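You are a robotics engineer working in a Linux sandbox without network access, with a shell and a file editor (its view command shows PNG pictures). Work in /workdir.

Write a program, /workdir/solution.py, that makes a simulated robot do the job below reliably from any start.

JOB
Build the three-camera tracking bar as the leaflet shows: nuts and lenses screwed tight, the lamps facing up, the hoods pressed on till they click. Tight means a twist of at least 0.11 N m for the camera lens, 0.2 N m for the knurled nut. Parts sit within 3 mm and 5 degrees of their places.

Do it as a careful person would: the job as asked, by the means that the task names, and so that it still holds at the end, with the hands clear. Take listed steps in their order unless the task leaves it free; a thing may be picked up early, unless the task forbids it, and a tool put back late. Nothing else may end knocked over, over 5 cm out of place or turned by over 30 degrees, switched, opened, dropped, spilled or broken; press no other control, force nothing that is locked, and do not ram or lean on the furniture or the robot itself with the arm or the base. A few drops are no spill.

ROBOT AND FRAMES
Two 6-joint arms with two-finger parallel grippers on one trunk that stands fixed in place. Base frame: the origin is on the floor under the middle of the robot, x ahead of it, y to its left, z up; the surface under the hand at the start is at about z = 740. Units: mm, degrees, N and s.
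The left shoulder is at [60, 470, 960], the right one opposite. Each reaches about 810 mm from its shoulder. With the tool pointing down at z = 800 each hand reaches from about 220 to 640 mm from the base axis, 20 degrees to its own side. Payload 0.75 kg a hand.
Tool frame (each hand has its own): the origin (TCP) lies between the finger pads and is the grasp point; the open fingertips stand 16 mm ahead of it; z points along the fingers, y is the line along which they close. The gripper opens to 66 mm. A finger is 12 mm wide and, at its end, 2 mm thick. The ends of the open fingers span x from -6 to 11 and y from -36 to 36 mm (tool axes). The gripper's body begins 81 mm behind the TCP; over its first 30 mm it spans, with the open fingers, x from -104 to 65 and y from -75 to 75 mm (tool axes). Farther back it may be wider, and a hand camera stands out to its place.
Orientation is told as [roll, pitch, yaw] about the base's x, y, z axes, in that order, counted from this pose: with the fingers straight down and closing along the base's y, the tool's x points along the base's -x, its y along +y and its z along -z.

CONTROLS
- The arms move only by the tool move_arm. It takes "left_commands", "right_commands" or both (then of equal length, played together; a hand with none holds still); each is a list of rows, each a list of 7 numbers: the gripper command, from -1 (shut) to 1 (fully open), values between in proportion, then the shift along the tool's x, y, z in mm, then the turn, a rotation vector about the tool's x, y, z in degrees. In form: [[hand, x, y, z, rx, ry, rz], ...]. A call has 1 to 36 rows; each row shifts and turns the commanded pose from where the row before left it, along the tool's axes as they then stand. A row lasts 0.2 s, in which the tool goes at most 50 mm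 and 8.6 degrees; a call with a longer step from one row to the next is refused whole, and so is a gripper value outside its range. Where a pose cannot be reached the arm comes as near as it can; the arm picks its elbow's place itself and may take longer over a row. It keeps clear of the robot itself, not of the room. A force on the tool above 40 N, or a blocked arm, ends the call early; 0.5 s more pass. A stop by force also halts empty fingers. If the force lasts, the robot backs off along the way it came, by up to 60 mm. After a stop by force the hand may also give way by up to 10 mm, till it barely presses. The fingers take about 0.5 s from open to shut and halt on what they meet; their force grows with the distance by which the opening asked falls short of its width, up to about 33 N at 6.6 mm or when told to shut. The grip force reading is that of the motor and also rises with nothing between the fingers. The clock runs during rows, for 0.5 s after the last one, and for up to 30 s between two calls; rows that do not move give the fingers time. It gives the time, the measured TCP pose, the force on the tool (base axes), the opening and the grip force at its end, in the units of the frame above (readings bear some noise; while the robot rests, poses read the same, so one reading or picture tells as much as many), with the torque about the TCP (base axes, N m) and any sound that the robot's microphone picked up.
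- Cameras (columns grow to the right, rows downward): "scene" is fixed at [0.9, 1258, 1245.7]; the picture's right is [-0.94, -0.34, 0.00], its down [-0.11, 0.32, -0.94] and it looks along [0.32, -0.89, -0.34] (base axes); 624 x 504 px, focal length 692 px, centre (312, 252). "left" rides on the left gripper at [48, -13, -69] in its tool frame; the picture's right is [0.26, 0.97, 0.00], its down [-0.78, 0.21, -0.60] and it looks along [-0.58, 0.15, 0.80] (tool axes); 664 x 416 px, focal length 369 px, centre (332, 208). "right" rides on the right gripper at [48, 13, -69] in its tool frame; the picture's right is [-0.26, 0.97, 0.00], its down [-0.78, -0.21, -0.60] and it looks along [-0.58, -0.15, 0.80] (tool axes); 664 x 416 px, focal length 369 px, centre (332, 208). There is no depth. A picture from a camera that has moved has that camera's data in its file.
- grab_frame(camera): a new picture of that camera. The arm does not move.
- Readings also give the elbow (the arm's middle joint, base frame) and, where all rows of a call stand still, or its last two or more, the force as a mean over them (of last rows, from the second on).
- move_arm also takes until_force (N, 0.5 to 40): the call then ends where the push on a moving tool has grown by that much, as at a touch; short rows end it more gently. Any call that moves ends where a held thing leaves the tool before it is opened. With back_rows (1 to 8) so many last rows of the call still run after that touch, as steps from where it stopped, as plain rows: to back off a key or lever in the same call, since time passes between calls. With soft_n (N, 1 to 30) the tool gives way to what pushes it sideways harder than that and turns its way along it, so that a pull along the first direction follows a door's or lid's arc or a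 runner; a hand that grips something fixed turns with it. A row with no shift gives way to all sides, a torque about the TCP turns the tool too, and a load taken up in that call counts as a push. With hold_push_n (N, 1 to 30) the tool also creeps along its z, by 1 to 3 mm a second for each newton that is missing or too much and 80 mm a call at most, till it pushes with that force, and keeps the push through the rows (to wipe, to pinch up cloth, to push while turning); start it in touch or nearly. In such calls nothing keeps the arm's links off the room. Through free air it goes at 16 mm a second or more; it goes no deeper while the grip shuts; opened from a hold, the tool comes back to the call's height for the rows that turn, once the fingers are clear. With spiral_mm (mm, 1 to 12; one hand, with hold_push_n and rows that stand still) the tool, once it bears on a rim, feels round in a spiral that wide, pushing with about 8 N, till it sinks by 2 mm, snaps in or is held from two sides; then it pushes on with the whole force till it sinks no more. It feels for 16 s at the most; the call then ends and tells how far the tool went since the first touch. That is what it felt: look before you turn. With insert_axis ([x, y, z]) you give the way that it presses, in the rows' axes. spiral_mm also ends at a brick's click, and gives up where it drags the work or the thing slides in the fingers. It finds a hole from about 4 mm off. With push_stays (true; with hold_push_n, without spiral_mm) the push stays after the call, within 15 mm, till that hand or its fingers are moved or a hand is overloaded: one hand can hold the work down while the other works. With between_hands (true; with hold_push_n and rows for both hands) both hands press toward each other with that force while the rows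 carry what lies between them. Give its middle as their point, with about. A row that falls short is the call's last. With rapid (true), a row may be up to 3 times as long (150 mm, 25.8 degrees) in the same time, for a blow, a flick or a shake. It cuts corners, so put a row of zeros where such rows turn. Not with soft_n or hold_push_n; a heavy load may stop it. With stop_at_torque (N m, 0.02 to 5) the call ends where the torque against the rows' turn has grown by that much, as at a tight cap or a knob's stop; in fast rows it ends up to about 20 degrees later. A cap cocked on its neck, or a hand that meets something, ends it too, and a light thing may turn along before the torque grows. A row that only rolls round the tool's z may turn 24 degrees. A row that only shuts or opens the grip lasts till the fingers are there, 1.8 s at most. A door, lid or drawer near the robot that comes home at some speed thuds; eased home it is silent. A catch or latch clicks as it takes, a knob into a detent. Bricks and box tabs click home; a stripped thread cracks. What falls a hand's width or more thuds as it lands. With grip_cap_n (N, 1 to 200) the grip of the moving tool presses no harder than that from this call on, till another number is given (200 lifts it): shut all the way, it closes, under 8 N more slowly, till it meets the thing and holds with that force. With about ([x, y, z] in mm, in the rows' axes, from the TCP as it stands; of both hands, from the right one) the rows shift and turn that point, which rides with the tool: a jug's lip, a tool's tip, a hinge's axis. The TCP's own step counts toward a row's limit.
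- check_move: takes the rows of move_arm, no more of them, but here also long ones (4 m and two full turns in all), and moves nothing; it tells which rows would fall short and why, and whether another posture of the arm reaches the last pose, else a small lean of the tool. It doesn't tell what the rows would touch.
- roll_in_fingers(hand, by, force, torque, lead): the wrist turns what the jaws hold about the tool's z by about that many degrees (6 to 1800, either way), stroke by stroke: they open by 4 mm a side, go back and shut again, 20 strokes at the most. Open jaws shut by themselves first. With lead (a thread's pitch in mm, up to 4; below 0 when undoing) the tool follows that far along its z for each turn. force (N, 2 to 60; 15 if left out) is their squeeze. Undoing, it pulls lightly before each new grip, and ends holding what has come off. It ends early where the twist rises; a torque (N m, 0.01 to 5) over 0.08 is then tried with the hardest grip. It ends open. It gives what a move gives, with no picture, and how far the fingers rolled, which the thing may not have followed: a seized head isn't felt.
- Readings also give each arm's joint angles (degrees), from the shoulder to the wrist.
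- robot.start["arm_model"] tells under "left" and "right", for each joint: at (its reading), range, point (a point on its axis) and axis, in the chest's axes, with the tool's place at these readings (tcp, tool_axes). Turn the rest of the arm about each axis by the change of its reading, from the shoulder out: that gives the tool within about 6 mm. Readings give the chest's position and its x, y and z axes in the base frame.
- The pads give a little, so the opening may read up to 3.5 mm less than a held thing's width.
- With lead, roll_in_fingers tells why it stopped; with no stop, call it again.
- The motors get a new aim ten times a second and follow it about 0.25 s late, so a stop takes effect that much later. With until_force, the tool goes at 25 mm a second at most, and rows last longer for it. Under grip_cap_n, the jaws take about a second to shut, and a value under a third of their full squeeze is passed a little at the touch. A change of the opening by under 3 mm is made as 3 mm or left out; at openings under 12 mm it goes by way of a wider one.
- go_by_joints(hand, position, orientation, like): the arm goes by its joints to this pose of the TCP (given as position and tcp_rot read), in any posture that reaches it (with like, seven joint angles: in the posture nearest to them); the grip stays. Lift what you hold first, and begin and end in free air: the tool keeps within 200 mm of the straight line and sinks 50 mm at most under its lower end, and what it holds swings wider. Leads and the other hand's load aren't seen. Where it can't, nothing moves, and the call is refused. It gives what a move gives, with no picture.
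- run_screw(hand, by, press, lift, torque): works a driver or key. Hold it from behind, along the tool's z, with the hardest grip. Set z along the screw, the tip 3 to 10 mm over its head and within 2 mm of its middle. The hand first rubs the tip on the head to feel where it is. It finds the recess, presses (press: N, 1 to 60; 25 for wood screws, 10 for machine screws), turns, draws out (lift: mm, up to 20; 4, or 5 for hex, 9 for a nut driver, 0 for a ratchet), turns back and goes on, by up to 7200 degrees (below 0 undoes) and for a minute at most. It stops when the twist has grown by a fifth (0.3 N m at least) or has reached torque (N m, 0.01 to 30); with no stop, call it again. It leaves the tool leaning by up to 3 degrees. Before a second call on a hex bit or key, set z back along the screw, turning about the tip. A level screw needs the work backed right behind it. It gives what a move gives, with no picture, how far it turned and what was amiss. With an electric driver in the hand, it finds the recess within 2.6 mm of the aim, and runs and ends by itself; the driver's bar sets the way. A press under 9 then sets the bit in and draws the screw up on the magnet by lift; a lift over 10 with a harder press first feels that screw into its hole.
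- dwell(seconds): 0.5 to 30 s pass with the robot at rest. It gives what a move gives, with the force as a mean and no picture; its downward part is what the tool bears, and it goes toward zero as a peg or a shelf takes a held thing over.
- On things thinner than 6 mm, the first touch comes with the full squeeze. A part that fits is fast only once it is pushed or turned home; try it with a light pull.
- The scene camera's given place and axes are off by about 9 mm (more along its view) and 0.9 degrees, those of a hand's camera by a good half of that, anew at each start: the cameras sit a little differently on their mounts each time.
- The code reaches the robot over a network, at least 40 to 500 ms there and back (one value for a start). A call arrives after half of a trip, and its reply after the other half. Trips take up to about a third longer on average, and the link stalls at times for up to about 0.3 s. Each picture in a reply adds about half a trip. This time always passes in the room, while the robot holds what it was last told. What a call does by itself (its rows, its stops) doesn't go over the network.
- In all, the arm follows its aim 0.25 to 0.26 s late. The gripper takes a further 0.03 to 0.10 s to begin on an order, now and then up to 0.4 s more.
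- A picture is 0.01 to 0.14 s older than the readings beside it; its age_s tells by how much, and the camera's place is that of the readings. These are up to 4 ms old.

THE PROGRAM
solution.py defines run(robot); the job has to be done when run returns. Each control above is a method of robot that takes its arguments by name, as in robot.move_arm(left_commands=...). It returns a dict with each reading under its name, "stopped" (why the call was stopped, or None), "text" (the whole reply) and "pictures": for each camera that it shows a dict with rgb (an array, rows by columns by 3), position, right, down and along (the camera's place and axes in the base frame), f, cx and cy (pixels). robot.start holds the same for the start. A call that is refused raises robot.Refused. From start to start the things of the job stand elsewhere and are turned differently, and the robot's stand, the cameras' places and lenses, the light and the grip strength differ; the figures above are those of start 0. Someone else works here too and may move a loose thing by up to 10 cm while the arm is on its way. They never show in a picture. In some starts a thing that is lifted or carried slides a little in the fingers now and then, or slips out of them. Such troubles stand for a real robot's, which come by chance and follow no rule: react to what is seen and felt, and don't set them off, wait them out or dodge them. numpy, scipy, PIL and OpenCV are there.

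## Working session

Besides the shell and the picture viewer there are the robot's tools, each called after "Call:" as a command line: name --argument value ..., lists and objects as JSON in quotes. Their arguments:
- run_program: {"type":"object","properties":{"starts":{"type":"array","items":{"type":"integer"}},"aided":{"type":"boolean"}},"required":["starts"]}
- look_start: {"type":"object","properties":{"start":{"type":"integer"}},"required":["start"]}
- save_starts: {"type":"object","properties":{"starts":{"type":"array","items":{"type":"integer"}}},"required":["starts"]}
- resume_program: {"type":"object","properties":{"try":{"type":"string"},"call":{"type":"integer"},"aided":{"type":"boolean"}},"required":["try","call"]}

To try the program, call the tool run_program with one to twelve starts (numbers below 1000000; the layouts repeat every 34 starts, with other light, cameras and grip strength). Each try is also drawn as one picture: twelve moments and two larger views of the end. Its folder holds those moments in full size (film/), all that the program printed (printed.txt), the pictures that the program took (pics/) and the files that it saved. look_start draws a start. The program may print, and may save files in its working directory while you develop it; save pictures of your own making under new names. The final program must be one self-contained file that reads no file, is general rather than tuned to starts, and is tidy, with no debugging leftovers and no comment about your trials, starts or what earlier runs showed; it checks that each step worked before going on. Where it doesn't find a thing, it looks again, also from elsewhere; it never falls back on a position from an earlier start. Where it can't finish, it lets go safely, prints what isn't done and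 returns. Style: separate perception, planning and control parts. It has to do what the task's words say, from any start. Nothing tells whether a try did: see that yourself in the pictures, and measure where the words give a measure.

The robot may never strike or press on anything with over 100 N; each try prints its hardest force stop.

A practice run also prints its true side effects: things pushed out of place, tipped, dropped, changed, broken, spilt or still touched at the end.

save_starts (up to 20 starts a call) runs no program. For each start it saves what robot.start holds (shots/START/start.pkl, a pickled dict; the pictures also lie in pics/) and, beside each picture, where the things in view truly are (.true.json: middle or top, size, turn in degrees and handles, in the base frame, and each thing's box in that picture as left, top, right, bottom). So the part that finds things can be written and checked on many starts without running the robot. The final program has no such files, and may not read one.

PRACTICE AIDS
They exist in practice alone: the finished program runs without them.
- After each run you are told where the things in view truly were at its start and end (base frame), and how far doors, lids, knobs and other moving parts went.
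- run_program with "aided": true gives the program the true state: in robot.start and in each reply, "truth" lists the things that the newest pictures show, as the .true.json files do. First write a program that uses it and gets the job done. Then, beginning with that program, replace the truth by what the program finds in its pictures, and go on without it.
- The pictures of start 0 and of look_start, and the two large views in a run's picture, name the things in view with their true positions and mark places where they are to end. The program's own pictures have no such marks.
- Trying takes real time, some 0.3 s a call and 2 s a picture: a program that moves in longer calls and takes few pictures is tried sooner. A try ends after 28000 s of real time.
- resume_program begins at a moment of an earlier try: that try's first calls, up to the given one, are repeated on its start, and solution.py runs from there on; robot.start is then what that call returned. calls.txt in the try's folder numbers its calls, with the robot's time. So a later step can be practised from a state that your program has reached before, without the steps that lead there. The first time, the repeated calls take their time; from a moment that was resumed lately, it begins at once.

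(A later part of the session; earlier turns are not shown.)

```bash
cd /workdir && cat src/head.txt src/a_geometry.py src/b_kinematics.py src/d_parts.py
```

```text
"""Builds the three-camera tracking bar.

Perception fits edge models of the parts to the hand cameras' pictures and keeps a model of the table.
Planning chooses grasps, places and routes in that model. Control moves the soft arms, corrects them by
sight, and checks each step. The job looks at the model anew before every move, so a part that was moved,
or has slipped, is found again and dealt with like any other.
"""
import copy
import itertools

import cv2
import numpy as np
from scipy import ndimage, optimize
from scipy.spatial.transform import Rotation
import copy
import itertools

import cv2
import numpy as np
from scipy import ndimage, optimize
from scipy.spatial.transform import Rotation


# ======================================================================================
# Geometry
# ======================================================================================

X, Y, Z = np.eye(3)
TOOL_DOWN = np.diag([-1.0, 1.0, -1.0])


def unit(v):
    v = np.asarray(v, float)
    return v / np.maximum(np.linalg.norm(v, axis=-1, keepdims=True), 1e-12)


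def turn(rotvec):
    """Rotation matrix of a rotation vector (radians)."""
    return cv2.Rodrigues(np.asarray(rotvec, float).reshape(3))[0]


def turn_about(axis, degrees):
    return turn(unit(axis) * np.radians(degrees))


def rotvec_of(rotation):
    return Rotation.from_matrix(rotation).as_rotvec()


def turn_between(a, b):
    """Shortest rotation that takes direction a to direction b."""
    a, b = unit(a), unit(b)
    axis = np.cross(a, b)
    return turn(unit(axis) * np.arctan2(np.linalg.norm(axis), a @ b))


def angle_between(a, b):
    return float(np.degrees(np.arccos(np.clip(unit(a) @ unit(b), -1, 1))))


def angle_about(axis, a, b):
    """The turn about a unit axis, in radians, that takes direction a toward direction b."""
    return np.arctan2(np.cross(a, b) @ axis, a @ b - (a @ axis) * (b @ axis))


def wrap(angle, period=360.0):
    return (angle + period / 2) % period - period / 2


def heading(v):
    return float(np.degrees(np.arctan2(v[1], v[0])))


def level(degrees):
    """Horizontal unit vector with this heading."""
    return np.array([np.cos(np.radians(degrees)), np.sin(np.radians(degrees)), 0.0])


def frame(rotation=None, position=(0, 0, 0)):
    pose = np.eye(4)
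    if rotation is not None:
        pose[:3, :3] = rotation
    pose[:3, 3] = position
    return pose


def shift(x=0.0, y=0.0, z=0.0):
    return frame(None, (x, y, z))


def moved(pose, by):
    return frame(pose[:3, :3], pose[:3, 3] + by)


def inverse(pose):
    return frame(pose[:3, :3].T, -pose[:3, :3].T @ pose[:3, 3])


def carry(pose, points):
    return np.asarray(points, float) @ pose[:3, :3].T + pose[:3, 3]


def between(a, b, part):
    """The pose that far on the straight way from a to b."""
    return frame(a[:3, :3] @ turn(part * rotvec_of(a[:3, :3].T @ b[:3, :3])), a[:3, 3] + part * (b[:3, 3] - a[:3, 3]))


def nudge(step):
    """Pose of a six-vector: shift in mm, then rotation vector in radians."""
    return frame(turn(step[3:]), step[:3])


def step_of(pose):
    return np.r_[pose[:3, 3], rotvec_of(pose[:3, :3])]


def adjoint(pose):
    """Takes a small step in the pose's own frame to the frame that the pose is given in."""
    rotation, (x, y, z) = pose[:3, :3], pose[:3, 3]
    cross = np.array([[0, -z, y], [z, 0, -x], [-y, x, 0]])
    return np.block([[rotation, cross @ rotation], [np.zeros((3, 3)), rotation]])


def spread(mm, degrees):
    """Covariance of a pose from standard deviations along and about its axes."""
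    return np.diag(np.r_[np.broadcast_to(mm, 3), np.radians(np.broadcast_to(degrees, 3))] ** 2)


def nearest_rotation(matrix):
    u, _, vt = np.linalg.svd(matrix)
    return u @ vt
from a_geometry import *
# ======================================================================================
# Kinematics
# ======================================================================================

WRIST_TO_TCP = 200.0


class Chain:
    """The six joints of one arm, as the robot describes them. Angles are in radians."""

    def __init__(self, model, chest):
        self.listed = [i for i, axis in enumerate(model["axis"]) if np.any(axis)]
        self.home = self.angles(model["at"])
        self.low, self.high = np.radians(model["range"])[self.listed].T
        self.points = carry(chest, np.array(model["point"])[self.listed])
        self.axes = unit(np.array(model["axis"])[self.listed] @ chest[:3, :3].T)
        self.tool = chest @ frame(nearest_rotation(np.array(model["tool_axes"]).T), model["tcp"])
        self.shoulder = self.points[1]

    def angles(self, readings):
        return np.radians(readings)[self.listed]

    def pose_and_jacobian(self, joints):
        rotation, position = np.eye(3), np.zeros(3)
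        axes, points = np.empty((2, 6, 3))
        for i, angle in enumerate(joints - self.home):
            axes[i], points[i] = rotation @ self.axes[i], rotation @ self.points[i] + position
            rotation = rotation @ turn(self.axes[i] * angle)
            position = points[i] - rotation @ self.points[i]
        pose = frame(rotation, position) @ self.tool
        return pose, np.vstack([np.cross(axes, pose[:3, 3] - points).T, axes.T])

    def pose(self, joints):
        return self.pose_and_jacobian(joints)[0]

    def nearest(self, pose, joints):
        """The joint angles that come nearest to a pose, sought from the given ones."""
        scale = np.repeat([1.0, WRIST_TO_TCP], 3)
        for _ in range(25):
            now, jacobian = self.pose_and_jacobian(joints)
            miss = scale * np.r_[pose[:3, 3] - now[:3, 3], rotvec_of(pose[:3, :3] @ now[:3, :3].T)]
            if np.linalg.norm(miss) < 0.01:
                break
            jacobian *= scale[:, None]
            step = np.linalg.solve(jacobian.T @ jacobian + 4 * np.eye(6), jacobian.T @ miss)
            joints = joints + step / max(1.0, np.abs(step).max() / 0.4)
        return joints

    def stretch(self, pose):
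        """How far the wrist is from the shoulder with the tool at this pose."""
        return float(np.linalg.norm(pose[:3, 3] - WRIST_TO_TCP * pose[:3, 2] - self.shoulder))

    def posture(self, pose):
        """Joint angles for a pose with the elbow up and the wrist bent down, or None."""
        wrist = pose[:3, 3] - WRIST_TO_TCP * pose[:3, 2] - self.shoulder
        upper, fore = self.points[2] - self.points[1], self.points[4] - self.points[2]
        a, b, c = np.linalg.norm([upper, fore, wrist], axis=1)
        if not abs(a - b) < c < a + b:
            return None
        ahead, outward = np.cross(self.axes[1], Z), unit(wrist * (1, 1, 0))
        rise = np.arcsin(wrist[2] / c)
        upper_rise = rise + np.arccos((a * a + c * c - b * b) / (2 * a * c))
        fore_rise = rise - np.arccos((b * b + c * c - a * a) / (2 * b * c))
        forearm = outward * np.cos(fore_rise) + Z * np.sin(fore_rise)
        joints = self.home.copy()
        joints[0] += angle_about(self.axes[0], ahead, outward)
        joints[1] += np.arctan2(upper[2], upper @ ahead) - upper_rise
        joints[2] += np.arctan2(fore[2], fore @ ahead) - fore_rise - (joints[1] - self.home[1])
        joints[3] = angle_about(forearm, -Z, pose[:3, 2]) * np.sign(self.axes[3] @ fore)
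        joints[4] = np.radians(angle_between(forearm, pose[:3, 2]))
        now, jacobian = self.pose_and_jacobian(joints)
        joints[5] = wrap(joints[5] + angle_about(jacobian[3:, 5], now[:3, 0], pose[:3, 0]), 2 * np.pi)
        usable = joints[4] > np.radians(12) and abs(joints[3]) < np.radians(110) and self.allows(joints)
        return self.nearest(pose, joints) if usable else None

    def allows(self, joints, margin=np.radians([9, 2.5, 5, 9, 9, 9])):
        return bool(np.all(joints > self.low + margin) and np.all(joints < self.high - margin))


def orientation(roll, pitch, yaw):
    """The tool's axes for angles as the robot tells them."""
    return Rotation.from_euler("xyz", (roll, pitch, yaw), degrees=True).as_matrix() @ TOOL_DOWN


def hand_axes(yaw, lean=0.0):
    """Tool axes with the hand camera facing along yaw, and the fingers leaning that way by lean."""
    return turn_about(Z, yaw) @ turn_about(Y, -lean) @ TOOL_DOWN
from c_vision import *
# ======================================================================================
# Perception: the parts' looks and measures (mm; a part's origin is the middle of its foot)
# ======================================================================================

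STATIONS = (-160.0, 0.0, 160.0)          # pockets, along the chassis
STUDS = (-80.0, 80.0)
BOARDS = (-116.0, -44.0, 44.0, 116.0)    # green circuit boards


def chassis_shape():
    shape = Shape((RED, 1))
    shape.solid(Box((420.6, 68.6), 3.3, 11))
    shape.solid(Box((420.6, 68.6), 3.3, 15.3), Box((411, 58.8), -1, 99))
    shape.rectangle((420.6, 68.6), 15.3, slope=-1, gap=4)
    shape.rectangle((420.6, 68.6), 3.3, slope=1, gap=4)
    for x in STATIONS:
        shape.solid(Box(41.7, 11, 18.1, (x, 0)), Box(34.2, -1, 99, (x, 0)))
        shape.solid(Box(41.7, 11, 19.7, (x, 0)), Box(37.3, -1, 99, (x, 0)))
        shape.rectangle(41.7, 19.7, (RED, -1), (x, 0), outline=None)
        shape.rectangle(34.2, 18.1, (RED, 1), (x, 0))
    for x in BOARDS:
        shape.rectangle((32.1, 24.3), 11.6, (GREEN, 1), (x, 0))
    for x in STUDS:
        shape.solid(Cylinder(14, 11, 40.5, (x, 0)))
        shape.solid(Cylinder(8, 11, 59, (x, 0)))
        shape.barrel(8, 46, 58, (LIGHT, 1, FAINT), (x, 0), outline=None)
    return shape


def cover_shape():
    shape, opening = Shape((GLASS, 1), play=0.7), (LIGHT, 1, FAINT)
    shape.solid(Box((410, 57.9), 0, 32.8), *[Cylinder(31.8, -1, 99, (x, 0)) for x in STATIONS])
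    shape.rectangle((410, 57.9), 32.8, (ANY, 1, FAINT), slope=-1, gap=4)
    shape.rectangle((410, 57.9), 0, slope=1, gap=4)
    shape.uprights((410, 57.9), 0, 32.8)
    for x in STATIONS:
        shape.solid(Cylinder(46.3, 32.8, 35.4, (x, 0)), Cylinder(44.4, 0, 99, (x, 0)))
        shape.circle(31.8, 32.8, opening, (x, 0), outline=opening, half=NEAR)
        shape.circle(31.8, 29.8, opening, (x, 0), outline=opening, half=FAR)
        shape.circle(46.3, 32.8, (LIGHT, -1, FAINT), (x, 0), half=NEAR)
        shape.circle(44.4, 35.4, (LIGHT, -1, FAINT), (x, 0), outline=None, half=FAR)
    return shape


def camera_shape():
    shape = Shape((ANY, 1))
    shape.solid(Box(33.6, 0, 28.2))
    shape.solid(Box(31.6, 0, 29.4))
    shape.solid(Cylinder(19.8, 0, 35.8))
    shape.rectangle(33.6, 28.2, (ANY, 1), corner=3, slope=-1)
    shape.rectangle(33.6, 0.2, corner=3, slope=1)
    shape.circle(12.9, 37, (GLASS, 1))
    shape.circle(19.8, 35.8, (ANY, 1), count=24, half=FAR)
    return shape


def nut_shape():
    shape = Shape((ANY, 1))
    shape.solid(Cylinder(27, 5.8, 15.6))
    shape.circle(27, 15.6, (ANY, 1), slope=-1)
    shape.circle(27, 5.8, slope=1)
    shape.circle(8.4, 16, (LIGHT, -1), count=20)
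    shape.barrel(27, 6.8, 14.6, count=5)
    return shape


def lens_shape():
    shape = Shape((LIGHT, -1))
    shape.solid(Cylinder(26.8, 0.4, 33.7))
    shape.circle(26.8, 0.4, slope=1)
    shape.circle(26.8, 33.7, slope=-1)
    shape.barrel(26.8, 1, 12.7)
    shape.barrel(27.7, 17, 31)
    shape.circle(27.1, 13.9, (LIGHT, 1), slope=100, outline=None)
    shape.circle(27.1, 15.7, (LIGHT, 1), slope=-100, outline=None)
    shape.circle(20, 33.8, (BLUE, 1))
    return shape


def tube_shape(cue, outer, inner, height):
    shape = Shape((cue, 1))
    shape.solid(Cylinder(outer, 0, height), Cylinder(inner, -1, 99))
    shape.circle(outer, height, slope=-1, count=60)
    shape.circle(outer, 0, slope=1, count=60)
    shape.barrel(outer, 0, height)
    shape.circle(inner, height, (cue, 1), count=48, hole=True)
    shape.circle(inner, 0, slope=1, count=48, hole=True)
    return shape


def fingers_shape(opening):
    """The finger tips' outline in the tool frame."""
    shape = Shape((LIGHT, -1))
    for side in (-1, 1):
        far, near = (np.array([x, side * opening / 2, 17.2]) for x in (-0.8, 9.1))
        outer = near + side * 2.17 * Y
        shape.line(far + 0.7 * X, near - 0.7 * X, (0, side, -1), (LIGHT, -1), gap=0.7)
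        shape.line(far - Z / 2, far + 40 * np.array([-0.362, side * 0.1, -1]), (1, side, 0), (LIGHT, -1), gap=1.5)
        shape.line(outer - Z / 2, outer + 30 * np.array([0.195, side * 0.428, -1]), (-1, -side * 0.2, -0.3),
                   (LIGHT, -1), gap=1.5)
    return shape


FINGER_HULLS = (np.array([(-0.8, 0, 17.2), (9.1, 0, 17.2), (9.1, 2.2, 17.2), (-0.8, 2.2, 17.2),
                          (-22.5, 6, -43), (20.8, 4, -43), (20.8, 28, -43), (-22.5, 28, -43)]),
                np.array([(x, y, z) for x, z in ((20, -36), (28.5, -47), (28.5, -60), (-20, -60), (-20, -36))
                          for y in (5, 32)]))
HAND_HULL = np.array(list(itertools.product((-104, 75), (-75, 75), (-55, -300))))


def finger_hulls(tool, opening):
    return [carry(tool, (hull + opening / 2 * Y) * (1, side, 1)) for side in (-1, 1) for hull in FINGER_HULLS]


def red(picture):
    return picture.tints[RED] > 0.12


def green(picture):
    return grown(picture.tints[GREEN] > 0.045, 1)


def slate(picture):
    return (picture.tints[BLUE] > 0.045) & (picture.light < 0.55)


def black(picture):
    return (picture.light < 0.42) & (np.abs(picture.tints).max(0) < 0.07)


def silver(picture):
    return (cv2.GaussianBlur(picture.tints[BLUE], (0, 0), 1) > 0.018) & (picture.light > 0.45)


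def bare(picture):
    return (cv2.GaussianBlur(picture.tints[BLUE], (0, 0), 1) < 0.014) & (np.abs(picture.tints).max(0) < 0.05)


class Kind:
    """A kind of part.

    width is what the fingers close on, with their tips at the height tip over its foot. It looks the
    same after a turn by period (0: it is round), and can rest on the table at the tilts in rests.
    """

    def __init__(self, name, count, shape, colour, width, height, tip, period=0, rests=(0,)):
        self.name, self.count, self.shape, self.colour = name, count, shape, colour
        self.width, self.height, self.tip, self.period, self.rests = width, height, tip, period, rests
        self.long = period == 180

    def resting(self, place, yaw, tilt=0):
        """The pose of such a part with its middle over this place on the table."""
        rise = (self.width if tilt == 90 else self.height) / 2
        return frame(turn_about(Z, yaw) @ turn_about(Y, tilt), (*place[:2], TABLE + rise)) @ shift(z=-self.height / 2)


CHASSIS = Kind("chassis", 1, chassis_shape(), red, 68.6, 15, 12.5, period=180)
COVER = Kind("cover", 1, cover_shape(), slate, 57.8, 33, 11, period=180)
CAMERA = Kind("camera", 3, camera_shape(), silver, 33.6, 37, 14, period=90)
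NUT = Kind("nut", 2, nut_shape(), silver, 26.5, 16, 3)
LENS = Kind("lens", 3, lens_shape(), black, 27.2, 34, 15, rests=(90, 0))
RING = Kind("lamp ring", 3, tube_shape(GREEN, 42.6, 29.9, 9.5), green, 42.6, 9.5, 2.5)
HOOD = Kind("hood", 3, tube_shape(RED, 54.6, 47.2, 34.4), red, 54.6, 34.4, 14)
SMALL_KINDS = (HOOD, RING, LENS, CAMERA, NUT)
```

```bash
cd /workdir && cat src/h_arm.py
```

```text
from g_plan import *
# ======================================================================================
# Control: the arms
# ======================================================================================

ROW_SHIFT, ROW_TURN, ROW_ROLL, ROWS_PER_CALL = 46.0, 8.0, 23.9, 36
FRICTION_BAND = np.radians([0.33, 0.62, 0.36, 0.08, 0.03, 0.1])       # how far each joint trails its aim
STIFFNESS = np.degrees([1200, 3600, 3300, 1200, 1200, 500])           # of each joint, N mm per radian
FULL_GRIP = 200
SHOULDER = 1                 # of the joints
SIDEWAYS = [0, 1, 5]         # of a six-vector: what leaves the height and the tilt alone


class Setback(Exception):
    """A step did not go as planned; the job looks again and tries anew."""


def eased(length):
    """Fractions of a way that takes length rows at full speed, with a gentle start and end."""
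    count = max(2, int(np.ceil(length)) + 3)
    speeds = np.minimum(np.minimum(np.arange(count) + 1.0, np.arange(count, 0, -1) - 0.5) / 2.5, 1.0)
    return np.cumsum(speeds) / speeds.sum()


def rows_between(a, b, speed=ROW_SHIFT, swing=ROW_TURN):
    step = step_of(inverse(a) @ b)
    return max(np.linalg.norm(step[:3]) / speed, np.degrees(np.linalg.norm(step[3:])) / swing)


class Arm:
    """One arm with its hand and camera. Poses are true poses: the calibration is applied here.

    A joint only moves once its aim leads it by more than its friction band, so every move is
    planned as a path of joint angles, one for each row, and each joint's aim is put ahead by that band.
    """

    def __init__(self, rig, side):
        start = rig.robot.start
        self.rig, self.side, self.sign = rig, side, 1 if side == "left" else -1
        self.chain = Chain(start["arm_model"][side], frame(np.transpose(start["chest axes"]), start["chest position"]))
        self.read(start)
        mount = inverse(self.chain.pose(self.joints)) @ camera_pose(start["pictures"][side])
        self.calibration = Calibration(self.chain, mount)
        self.aim, self.grip = self.joints, FULL_OPENING
        self.load, self.held = None, None        # the part carried, and its pose in the tool frame

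    def read(self, reply):
        told = frame(orientation(*reply[self.side + "_tcp_rot"]), reply[self.side + "_position"])
        self.joints = self.chain.nearest(told, self.chain.angles(reply[self.side + "_joint angles"]))
        self.opening = reply[self.side + "_opening"]
        self.twist = -told[:3, 2] @ reply[self.side + "_moment"]

    @property
    def pose(self):
        return self.calibration.tool(self.joints)

    @property
    def other(self):
        return self.rig.arms[self.sign > 0]

    @property
    def focus(self):
        """The point of the tool frame that has to be exact: the foot of the part carried, else the TCP."""
        return self.held[:3, 3] if self.load else np.zeros(3)

    @property
    def jacobian(self):
        """How the joints move the focus and turn the tool."""
        pose, jacobian = self.chain.pose_and_jacobian(self.joints + self.calibration.offsets)
        jacobian[:3] += np.cross(jacobian[3:].T, pose[:3, :3] @ self.focus).T
        return jacobian

    def gap(self, goal):
        """The shift of the focus and the turn, in the base's axes, that take the tool to a pose."""
        now = self.pose
        return np.r_[carry(goal, self.focus) - carry(now, self.focus), rotvec_of(goal[:3, :3] @ now[:3, :3].T)]

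    def posture(self, pose):
        joints = self.chain.posture(pose)
        return None if joints is None else joints - self.calibration.offsets

    def joints_for(self, pose, near):
        return self.chain.nearest(pose, near + self.calibration.offsets) - self.calibration.offsets

    def look(self):
        shot = self.rig.robot.grab_frame(camera=self.side)["pictures"][self.side]
        self.joints = self.chain.nearest(camera_pose(shot) @ inverse(self.calibration.given_mount), self.joints)
        hulls = [hull for arm in self.rig.arms for hull in finger_hulls(arm.pose, arm.opening)]
        return Picture(shot, self.pose @ self.calibration.mount, hulls + [carry(self.other.pose, HAND_HULL)])

    # Paths and rows

    def line(self, joints, goal, speed=ROW_SHIFT, swing=ROW_TURN):
        path, start = [joints], self.calibration.tool(joints)
        for part in eased(rows_between(start, goal, speed, swing)):
            path.append(self.joints_for(between(start, goal, part), path[-1]))
        return path[1:]

    def arc(self, start, goal):
        marks = [self.chain.pose(joints) for joints in np.linspace(start, goal, 9)]
        length = 8 * max(rows_between(a, b) for a, b in zip(marks, marks[1:]))
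        return [start + part * (goal - start) for part in eased(length)]

    def aims(self, path):
        """The aims that draw the joints along a path against their friction."""
        lead, passed, aims = np.clip(self.aim - self.joints, -FRICTION_BAND, FRICTION_BAND), self.joints, []
        for joints in path:
            moves = np.abs(joints - passed) > np.radians(0.03)
            lead = np.where(moves, np.sign(joints - passed) * FRICTION_BAND, lead)
            passed = np.where(moves, joints, passed)
            aims.append(joints + lead)
        return aims

    def play(self, aims, **options):
        steps, before = [], self.chain.pose(self.aim)
        for aim in aims:
            pose = self.chain.pose(aim)
            marks = [between(before, pose, part) for part in np.linspace(0, 1, int(rows_between(before, pose, 49, 8.5)) + 2)]
            steps += [step_of(inverse(a) @ b) for a, b in zip(marks, marks[1:])]
            before = pose
        stopped = self.send([(*step[:3], *np.degrees(step[3:])) for step in steps], aims[-1], **options)
        if stopped:
            raise Setback(stopped)

    def send(self, steps, aim, **options):
        """Sends the steps that lead to this aim, and returns why they were stopped, if they were."""
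        rows = np.c_[np.full(len(steps), 2 * self.grip / FULL_OPENING - 1), steps].tolist()
        for first in range(0, len(rows), ROWS_PER_CALL):
            stopped = self.rig.move(**{self.side + "_commands": rows[first:first + ROWS_PER_CALL]}, **options)
            if stopped:
                self.aim = self.joints
                return stopped
        self.aim = aim
        return None

    def follow(self, path, free=True):
        """Goes along a path. In free air no joint then is farther from its aim than its band."""
        self.play(self.aims(path + path[-1:]))
        if free:
            self.aim = self.joints + np.clip(self.aim - self.joints, -FRICTION_BAND, FRICTION_BAND)

    # Moves

    def glide(self, goal, speed=ROW_SHIFT, swing=ROW_TURN, free=True):
        self.follow(self.line(self.joints, goal, speed, swing), free)

    def wrist_step(self, x, y, yaw):
        """The turn of the wrist's joints that shifts the tool sideways and turns it about the vertical."""
        return np.r_[np.zeros(3), np.linalg.lstsq(self.jacobian[SIDEWAYS, 3:], (x, y, yaw), rcond=None)[0]]

    def settle(self, goal, within=0.5, tries=5):
        """Brings the tool to a nearby pose. The big joints move in jerks, so the wrist does the last bit."""
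        for _ in range(tries):
            gap, jacobian = self.gap(goal), self.jacobian
            step = self.wrist_step(*gap[SIDEWAYS])
            left = gap - jacobian @ step
            if abs(left[2]) > 2.5 or np.linalg.norm(left[3:]) > np.radians(1.1):
                step = self.joints_for(goal, self.joints) - self.joints
            elif np.linalg.norm(gap[:2]) < within and abs(gap[5]) < np.radians(0.7 * within):
                return
            length = rows_between(self.pose, self.calibration.tool(self.joints + 0.85 * step), 5, 2) - 1
            self.follow([self.joints + 0.85 * part * step for part in eased(length)])

    def sink(self, goal, stride, force):
        """Lowers the tool to a pose under it by the shoulder alone, while the wrist keeps it over that pose.

        It stops where it is held up with about that force. True if it has got there.
        """
        heights = [np.inf] * 3
        for _ in range(30):
            gap, jacobian = self.gap(goal), self.jacobian
            lever, lead = -jacobian[2, SHOULDER], self.aim[SHOULDER] - self.joints[SHOULDER]
            push = max(0.0, lead - FRICTION_BAND[SHOULDER]) * STIFFNESS[SHOULDER] / lever
            if gap[2] > -1.2 or push > force or heights[-3] + gap[2] < 0.7:
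                break
            heights.append(-gap[2])
            step = np.eye(6)[SHOULDER] * min(stride if push < 2 else 3, max(2, 0.5 - gap[2])) / lever
            step += self.wrist_step(*(gap - jacobian @ step * (0.7 if push < 2 else 0.3))[SIDEWAYS])
            aim = self.joints + step + np.sign(step) * FRICTION_BAND - push * jacobian[2] / STIFFNESS
            self.ease_to(aim, 3 + int(stride / 5))
        return self.gap(goal)[2] > -2.2

    def haul(self, goal):
        """Drags what the fingers hold to a pose, and pulls harder for as long as it lags."""
        self.glide(goal, speed=12, swing=1.5, free=False)
        for _ in range(4):
            lag = self.gap(goal)[:3] * (1, 1, 0)
            if np.linalg.norm(lag) < 3:
                return
            step = self.joints_for(moved(self.pose, unit(lag) * min(12, np.linalg.norm(lag))), self.joints) - self.joints
            self.ease_to(self.aim + 0.9 * step, 5)

    def ease_to(self, aim, rows):
        self.play([self.aim + part * (aim - self.aim) for part in np.arange(1, rows + 1) / rows])

    def pressing_aim(self, force):
        """The aim at which the tool, held up where it is, pushes straight down with that force."""
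        torques = -force * self.jacobian[2]
        return self.joints + torques / STIFFNESS + FRICTION_BAND * np.clip(torques / (60 * force), -1, 1)

    def press(self, force):
        self.ease_to(self.pressing_aim(force), 5)

    def wiggle(self, goal, force, radius, lever):
        """Presses and feels round the place over a pose for a hole, turning to and fro by as much at that lever."""
        aim = self.pressing_aim(force) + self.wrist_step(*self.gap(goal)[SIDEWAYS].clip(-3, 3))
        angles = np.linspace(0, 4 * np.pi, 17)
        sizes = radius * np.minimum(1, np.minimum(angles, angles[::-1]) / 1.5)
        self.play([aim + size * self.wrist_step(np.cos(angle), np.sin(angle), np.sin(2.5 * angle) / lever)
                   for angle, size in zip(angles, sizes)])

    def relax(self):
        """Takes the push off the tool."""
        self.play([(self.aim + self.joints) / 2, self.joints])

    def roll_to(self, angle, rate=ROW_ROLL, **options):
        """Turns the last joint to this angle in degrees; screwing in lowers it. True if it was stopped."""
        by = np.degrees(self.aim[5]) - angle
        count = int(abs(by) / rate) + 1
        steps = [(0, 0, 0, 0, 0, by / count)] * count + [(0,) * 6]
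        return bool(self.send(steps, np.r_[self.aim[:5], np.radians(angle)], **options))

    def open_to(self, opening):
        self.grip = min(opening, FULL_OPENING)
        self.play([self.aim] * 3)

    def close(self, force=FULL_GRIP):
        self.grip = 0.0
        self.play([self.aim] * 5, grip_cap_n=force)


class Rig:
    """The robot with both of its arms, and what its microphone has heard."""

    def __init__(self, robot):
        self.robot, self.heard = robot, ""
        self.arms = Arm(self, "left"), Arm(self, "right")

    def move(self, **arguments):
        try:
            reply = self.robot.move_arm(**arguments)
        except self.robot.Refused as refusal:
            raise Setback(f"a move was refused: {refusal}") from refusal
        for arm in self.arms:
            arm.read(reply)
        self.heard += " ".join(line for line in reply["text"].splitlines() if line.startswith("heard"))
        return reply["stopped"]
```

```bash
cd /workdir && cat src/i_skills.py src/j_job.py
```

```text
from h_arm import *
# ======================================================================================
# Control: handling the parts, checked by sight and touch
# ======================================================================================

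STAND_OFF = 45.0         # how far the hand stays back to look at a thing
STROKE = 160.0           # of the wrist, either way, when screwing


class Skills:
    def __init__(self, rig, world, planner):
        self.rig, self.world, self.planner = rig, world, planner
        self.grasp = None            # of the part that is carried

    # Seeing

    @property
    def holder(self):
        return next((arm for arm in self.rig.arms if arm.load), None)

    def look(self, arm, *needed):
        """Brings the world up to date from a picture, which has to show the needed things."""
        self.check_load()
        picture, holder = arm.look(), self.holder
        load = holder and holder.load
        if load:
            load.pose = holder.pose @ holder.held
            if holder is arm or load in needed:
                self.measure_load(holder, picture, 0.6 if holder is arm else 3)
        self.world.notice(picture, load)
        for thing in needed:
            if not (thing.fresh and thing in self.world.things):
                if thing in self.world.things and thing is not load:
                    self.world.lose(thing)
                raise Setback(f"the {thing.kind.name} is not seen where it should be")

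    def measure_load(self, arm, picture, play):
        """Finds how the part sits in the fingers, in which it may have slid or swung; play is the doubt across them."""
        part, tool, fits = arm.load, arm.pose, []
        hiders = self.world.in_front(picture, part)
        for mm, degrees, slide in ((2.5, 5, 0), (6, 15, 10)):
            fits.append(sight(picture, part.shape, part.pose, spread((mm, play, mm), (1, degrees, 1)),
                              tool[:3, :3], slide, hiders))
            if fits[-1].support > 0.85:
                break
        fit = max(fits, key=lambda fit: fit.support)
        part.fresh = fit.support > GOOD_SUPPORT
        if part.fresh:
            part.pose, arm.held = fit.pose, inverse(tool) @ fit.pose

    def check_load(self):
        arm = self.holder
        if arm and arm.opening < self.grasp.width - 8:
            part, arm.load = arm.load, None
            self.world.lose(part.at(arm.pose @ arm.held))
            raise Setback(f"the {part.kind.name} has slipped out of the fingers")

    # Getting about

    def travel(self, arm, goal):
        self.park(arm.other)
        self.go(arm, goal)

    def park(self, arm):
        if np.linalg.norm(arm.pose[:3, 3] - rest_pose(arm)[:3, 3]) > 40:
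            self.go(arm, rest_pose(arm))

    def go(self, arm, goal):
        joints = arm.posture(goal)
        if joints is None:
            raise Setback("a pose is out of reach")
        spheres = hand_spheres(arm, arm.opening if arm.load else max(arm.grip, arm.opening))
        if arm.load:
            spheres = np.vstack([spheres, part_spheres(arm.load, arm.held)])
        postures = self.planner.route(arm, goal, joints, spheres, arm.load)
        path = arm.line(arm.joints, arm.calibration.tool(postures[0])) if (postures[0] != arm.joints).any() else []
        for start, end in zip(postures, postures[1:]):
            path += arm.arc(start, end)
        if rows_between(arm.calibration.tool(path[-1]), goal) > 0.02:
            path += arm.line(path[-1], goal, speed=25)
        arm.follow(path)
        self.check_load()

    def view(self, arm, tool):
        arm.grip = FULL_OPENING
        self.travel(arm, tool)
        self.look(arm)

    # Taking and leaving

    def take(self, grasp):
        """Closes the fingers on a thing, and returns its pose in the tool frame."""
        arm, planned, name = grasp.arm, grasp.planned, grasp.thing.kind.name
        arm.grip = min(FULL_OPENING, grasp.opening + 10)
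        self.travel(arm, planned @ shift(z=-STAND_OFF))
        self.look(arm, grasp.thing)
        tool = grasp.tool()
        if (rows_between(planned, tool, 20, 15) > 1 or arm.chain.stretch(tool) > MAX_STRETCH + 10
                or self.planner.room(tool, hand_spheres(arm, grasp.opening), grasp.thing) < 1):
            raise Setback(f"the {name} lies otherwise than planned for")
        arm.grip = grasp.opening
        path = arm.line(arm.joints, tool @ shift(z=8 - STAND_OFF), speed=10)
        arm.follow(path + arm.line(path[-1], tool, speed=10))
        arm.settle(tool, 1.2, 4)
        held = grasp.held_from(arm.pose)
        arm.close()
        if not -5 < arm.opening - grasp.width < 3 + abs(grasp.twist) / 2:
            self.let_go(arm)
            raise Setback(f"the fingers did not close on the {name} as they should")
        return held

    def make(self, move):
        grasp, arm = move.grasp, move.grasp.arm
        held = self.take(grasp)
        if move.drags:
            return self.drag(arm, grasp.thing, held, move.tool @ grasp.held)
        arm.load, arm.held, self.grasp = grasp.thing, held, grasp
        arm.glide(moved(arm.pose, 30 * Z), speed=15)
        if move.slot:
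            return self.insert(arm, move.slot, move.tool[:3, :3])
        return self.put_down(arm, move.tool)

    def let_go(self, arm):
        arm.relax()
        arm.open_to(max(arm.opening + 16, 46))
        if arm.load:
            arm.load.pose, arm.load = arm.pose @ arm.held, None
        arm.glide(arm.pose @ shift(z=-STAND_OFF), speed=20)

    def put_down(self, arm, tool):
        """Sets the part on the table under this pose, where a light push also lays it flat."""
        part = arm.load
        spot = part.at(tool @ arm.held).middle
        self.travel(arm, moved(tool, 25 * Z))
        self.look(arm)
        tool = resting_tool(part, arm.held, tool[:3, :3], spot)
        if not self.planner.is_free(part.at(tool @ arm.held), 3):
            raise Setback(f"the place for the {part.kind.name} is not free")
        arm.glide(tool, speed=5, free=False)
        arm.press(3)
        self.let_go(arm)
        part.pose = part.kind.resting(part.middle, heading(part.pose[:3, 2]), 90) if part.lying else part.levelled()
        self.look(arm, part)

    def drag(self, arm, thing, held, goal):
        arm.haul(goal @ inverse(held))
        thing.pose = arm.pose @ held
        self.let_go(arm)
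        self.look(arm, thing)

    # Fitting

    def insert(self, arm, slot, rotation):
        """Brings the part over its slot by sight, lowers it in, and lets go once it is seen to be in.

        The cover hides the chassis from the hand that holds it, so the other hand watches.
        """
        part, bar, watcher = arm.load, self.world.bar, arm

        def tool(height):
            return slot.tool(bar, arm.held, rotation, height)

        if part.kind.long:
            watcher = arm.other
            self.go(watcher, self.planner.watching_view(watcher))
            self.look(watcher, bar)
        self.go(arm, tool(slot.approach))
        for _ in range(4):
            self.align(arm, watcher, slot, tool)
            self.lower(arm, slot, tool)
            self.look(watcher, bar, part)
            if slot.holds(bar, part):
                self.let_go(arm)
                return self.look(watcher, bar, part)
            arm.relax()
            arm.glide(moved(arm.pose, max(8, slot.entry + 14 - slot.height_of(bar, part)) * Z), speed=6)
        raise Setback(f"the {part.kind.name} does not go in")

    def align(self, arm, watcher, slot, tool):
        """Brings the part to a little over its entry, till a picture shows it there."""
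        part, bar = arm.load, self.world.bar
        spheres = hand_spheres(arm, self.grasp.opening)
        for attempt in range(4):
            self.look(watcher, bar, part)
            goal = tool(slot.entry + 7)
            if arm.posture(goal) is None or self.planner.room(tool(slot.landing), spheres[spheres[:, 2] < 8], part) < 0:
                raise Setback(f"the {part.kind.name} sits too askew in the fingers")
            gap = np.abs(carry(goal @ arm.held, part.shape.points) - carry(part.pose, part.shape.points)).max(0)
            if attempt and gap[:2].max() < 1.5 and gap[2] < 5:
                return
            arm.settle(goal, 0.8)

    def lower(self, arm, slot, tool):
        """Lowers the part, in short strides past its entry and then to its landing, and wiggles it if it is held up."""
        for height, stride in ((max(slot.entry - 4, slot.landing), 3), (slot.landing, 10)):
            radii = [1.5, 2.5]
            while not arm.sink(tool(height), stride, 4):
                if not radii:
                    return
                arm.wiggle(tool(height), 3, radii.pop(0), 200 if arm.load.kind.long else 40)
        arm.press(4)

    def fasten(self, part, slot):
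        """Screws or presses home a part that rests in its slot, with the hand upright over it."""
        arm, bar = self.planner.server(slot), self.world.bar
        over = slot.pose(bar, slot.grip + 35)[:3, 3]
        arm.grip = min(FULL_OPENING, part.kind.width + 20)
        self.travel(arm, frame(hand_axes(bearing(arm, over)), over))
        self.look(arm, bar, part)
        if not slot.holds(bar, part):
            raise Setback(f"the {part.kind.name} does not rest in its place")
        arm.glide(self.upright_over(arm, part, slot), speed=8)
        if slot.turns:
            slot.begun = True
            self.screw(arm, part, slot)
        else:
            self.click(arm, part, slot)
        self.let_go(arm)
        part.pose = moved(part.pose, (slot.seat - slot.height_of(bar, part)) * Z)
        self.look(arm, bar, part)
        if slot.height_of(bar, part) > slot.seat + 2.5:
            raise Setback(f"the {part.kind.name} is not home")

    def upright_over(self, arm, part, slot):
        rotation = arm.pose[:3, :3]
        return frame(turn_between(rotation[:, 2], -Z) @ rotation,
                     (*part.middle[:2], slot.pose(self.world.bar, slot.grip)[2, 3]))

    def click(self, arm, part, slot):
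        arm.settle(self.upright_over(arm, part, slot), 0.7, 3)
        arm.close()
        for force in (8, 15, 21, 27, 32):
            if "snap" in self.rig.heard or "click" in self.rig.heard:
                return
            arm.press(force)
        if "snap" not in self.rig.heard:
            raise Setback(f"the {part.kind.name} did not click")

    def screw(self, arm, part, slot):
        """Runs the part down in light strokes till it binds, then tightens it."""
        opening, strokes, bound = arm.grip, int(slot.turns * 180 / STROKE) + 1, False
        for stroke in range(strokes + 5):
            arm.roll_to(STROKE)
            if bound or stroke % 3 == 0:
                self.look(arm)
                if self.world.bar.pose is None or part not in self.world.parts:
                    raise Setback(f"the {part.kind.name} is not seen on the bar")
            arm.settle(self.upright_over(arm, part, slot), 0.7, 3)
            if bound or stroke > strokes:
                if self.tighten(arm, slot):
                    return
            else:
                arm.close(20)
            arm.press(3)
            bound = arm.roll_to(-STROKE, 16, stop_at_torque=0.12)
            arm.relax()
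            arm.open_to(opening)
        raise Setback(f"the {part.kind.name} does not get tight")

    def tighten(self, arm, slot):
        """Turns on with the hardest grip, in small steps. True once the twist is well over what is asked.

        The wrist's own friction changes with its angle, so the same steps are first made with the hand open.
        """
        angles, idle, twists = STROKE - np.arange(4, 33, 4), [], []
        for angle in angles:
            arm.roll_to(angle)
            idle.append(arm.twist)
        arm.roll_to(STROKE)
        arm.close()
        arm.press(4)
        for angle, friction in zip(angles, idle):
            arm.roll_to(angle)
            twists.append(arm.twist - friction)
            if len(twists) > 1 and min(twists[-2:]) > 1.6 * slot.twist:
                return True
        return np.sort(twists)[-4:].mean() > 1.15 * slot.twist

    def recover(self, arm):
        """Gets a hand clear after a setback. A part that it carries stays in it."""
        if arm.load:
            self.check_load()
            arm.relax()
        elif arm.grip == 0:
            self.let_go(arm)
from i_skills import *
# ======================================================================================
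# The job
# ======================================================================================

PATIENCE = 30            # views without finding anything new
MOVES_PER_SLOT = 24


class Stuck(Exception):
    """The job can't be finished."""


class Job:
    def __init__(self, robot):
        self.rig, self.world = Rig(robot), World()
        self.planner = Planner(self.world, self.rig.arms)
        self.skills = Skills(self.rig, self.world, self.planner)
        self.steps, self.views_left = leaflet(), PATIENCE

    def calibrate(self):
        """Learns each arm's errors from its finger tips and from unlike views of the chassis."""
        calibrations, kept = [arm.calibration for arm in self.rig.arms], []
        middle, place = None, 0
        for arm in self.rig.arms:
            calibration = arm.calibration
            for number in range(15):
                if number >= 5 and len(calibration.sightings) >= 4:
                    break
                guess = np.array([490, (0, 180, -180)[number % 3], TABLE + 10])
                tool = self.planner.calibration_view(arm, guess if middle is None else middle,
                                                     number % 5 if calibration.sightings else 4 * (number % 2))
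                if tool is None:
                    continue
                self.skills.travel(arm, tool)
                picture = arm.look()
                if len(calibration.finger_fits) < 3:
                    calibration.finger_fits += filter(None, [find_fingers(picture, calibration.given_mount, arm.opening)])
                    calibrate([calibration])
                    picture.free = ~picture.placed(arm.pose @ calibration.mount).covered(finger_hulls(arm.pose, arm.opening), 5)
                fit = find_chassis(picture)
                if fit and fit.count > 250:
                    seen = (picture.pose @ fit.pose)[:3, 3] + 10 * Z
                    place += bool(calibration.sightings and np.linalg.norm(seen - middle) > 30)
                    calibration.sightings.append((arm.joints, fit, place))
                    calibrate([calibration])
                    middle = (arm.pose @ calibration.mount @ fit.pose)[:3, 3] + 10 * Z
                kept.append((calibration, arm.joints, picture))
            if not (calibration.sightings and calibration.finger_fits):
                raise Stuck(f"the {arm.side} camera finds no chassis")
            self.planner.list_views(arm, picture)
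        calibrate(calibrations)
        for calibration, joints, picture in kept:
            self.world.notice(picture.placed(calibration.tool(joints) @ calibration.mount))

    def build(self):
        for slots in self.steps:
            self.world.open_slots, moves = [slot for slot in slots if slot not in self.world.fitted], 0
            while self.world.open_slots:
                try:
                    moves += self.advance(self.world.open_slots)
                except Setback as setback:
                    moves += 1
                    print(f"Trying anew: {setback}.")
                    self.recover()
                if moves > MOVES_PER_SLOT * (len(slots) + 1):
                    raise Stuck("too many tries")

    def recover(self):
        for arm in self.rig.arms:
            try:
                self.skills.recover(arm)
            except Setback as setback:
                print(f"While getting the {arm.side} hand clear: {setback}.")

    def advance(self, slots):
        """Does the next thing that the state of the table calls for. Returns the number of moves made."""
        world, planner, skills, kind = self.world, self.planner, self.skills, slots[0].kind
        bar, holder = world.bar, skills.holder
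        placed = [(part, slot) for slot in slots for part in world.loose(kind)
                  if bar.pose is not None and slot.holds(bar, part)]
        if holder and bar.pose is not None:
            skills.put_down(holder, planner.stowing(skills.grasp, holder.held))
        elif placed and not placed[0][1].grip:
            self.record(*placed[0])
        elif placed and planner.bar_goal() is None:
            skills.fasten(*placed[0])
            self.record(*placed[0])
        elif world.missing() and self.views_left:
            self.search()
            return 0
        elif bar.pose is None or not world.loose(kind):
            raise Stuck(f"no {'chassis' if bar.pose is None else kind.name} is found")
        elif (goal := planner.bar_goal()) is not None:
            self.make(planner.dragging(bar, goal))
        else:
            self.make(planner.fetching(slots))
        self.views_left = PATIENCE
        return 1

    def search(self):
        known = len(self.world.things)
        self.views_left -= 1
        self.skills.view(*self.planner.best_view(self.world.unsearched))
        if len(self.world.things) > known:
            self.views_left = max(self.views_left, PATIENCE // 2)

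    def record(self, part, slot):
        self.world.fit(part, slot)
        self.rig.heard, self.planner.failed = "", []

    def make(self, move):
        if move is None:
            raise Stuck("no part can be taken as the things lie")
        self.planner.failed.append(move.grasp)
        self.skills.make(move)
        self.planner.failed.pop()

    def finish(self):
        """Leaves nothing in the hands, takes them away, and tells what isn't done."""
        for arm in self.rig.arms:
            try:
                if arm.load:
                    self.skills.put_down(arm, self.planner.stowing(self.skills.grasp, arm.held))
                self.skills.park(arm)
            except Setback as setback:
                print(f"While taking the {arm.side} hand away: {setback}.")
        left = [slot.kind.name for slots in self.steps for slot in slots if slot not in self.world.fitted]
        print("Not fitted: " + ", ".join(left) + "." if left else "The tracking bar is built.")


def run(robot):
    job = Job(robot)
    try:
        job.calibrate()
        job.build()
    except (Stuck, Setback) as reason:
        print(f"Giving up: {reason}.")
        job.recover()
    job.finish()
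```

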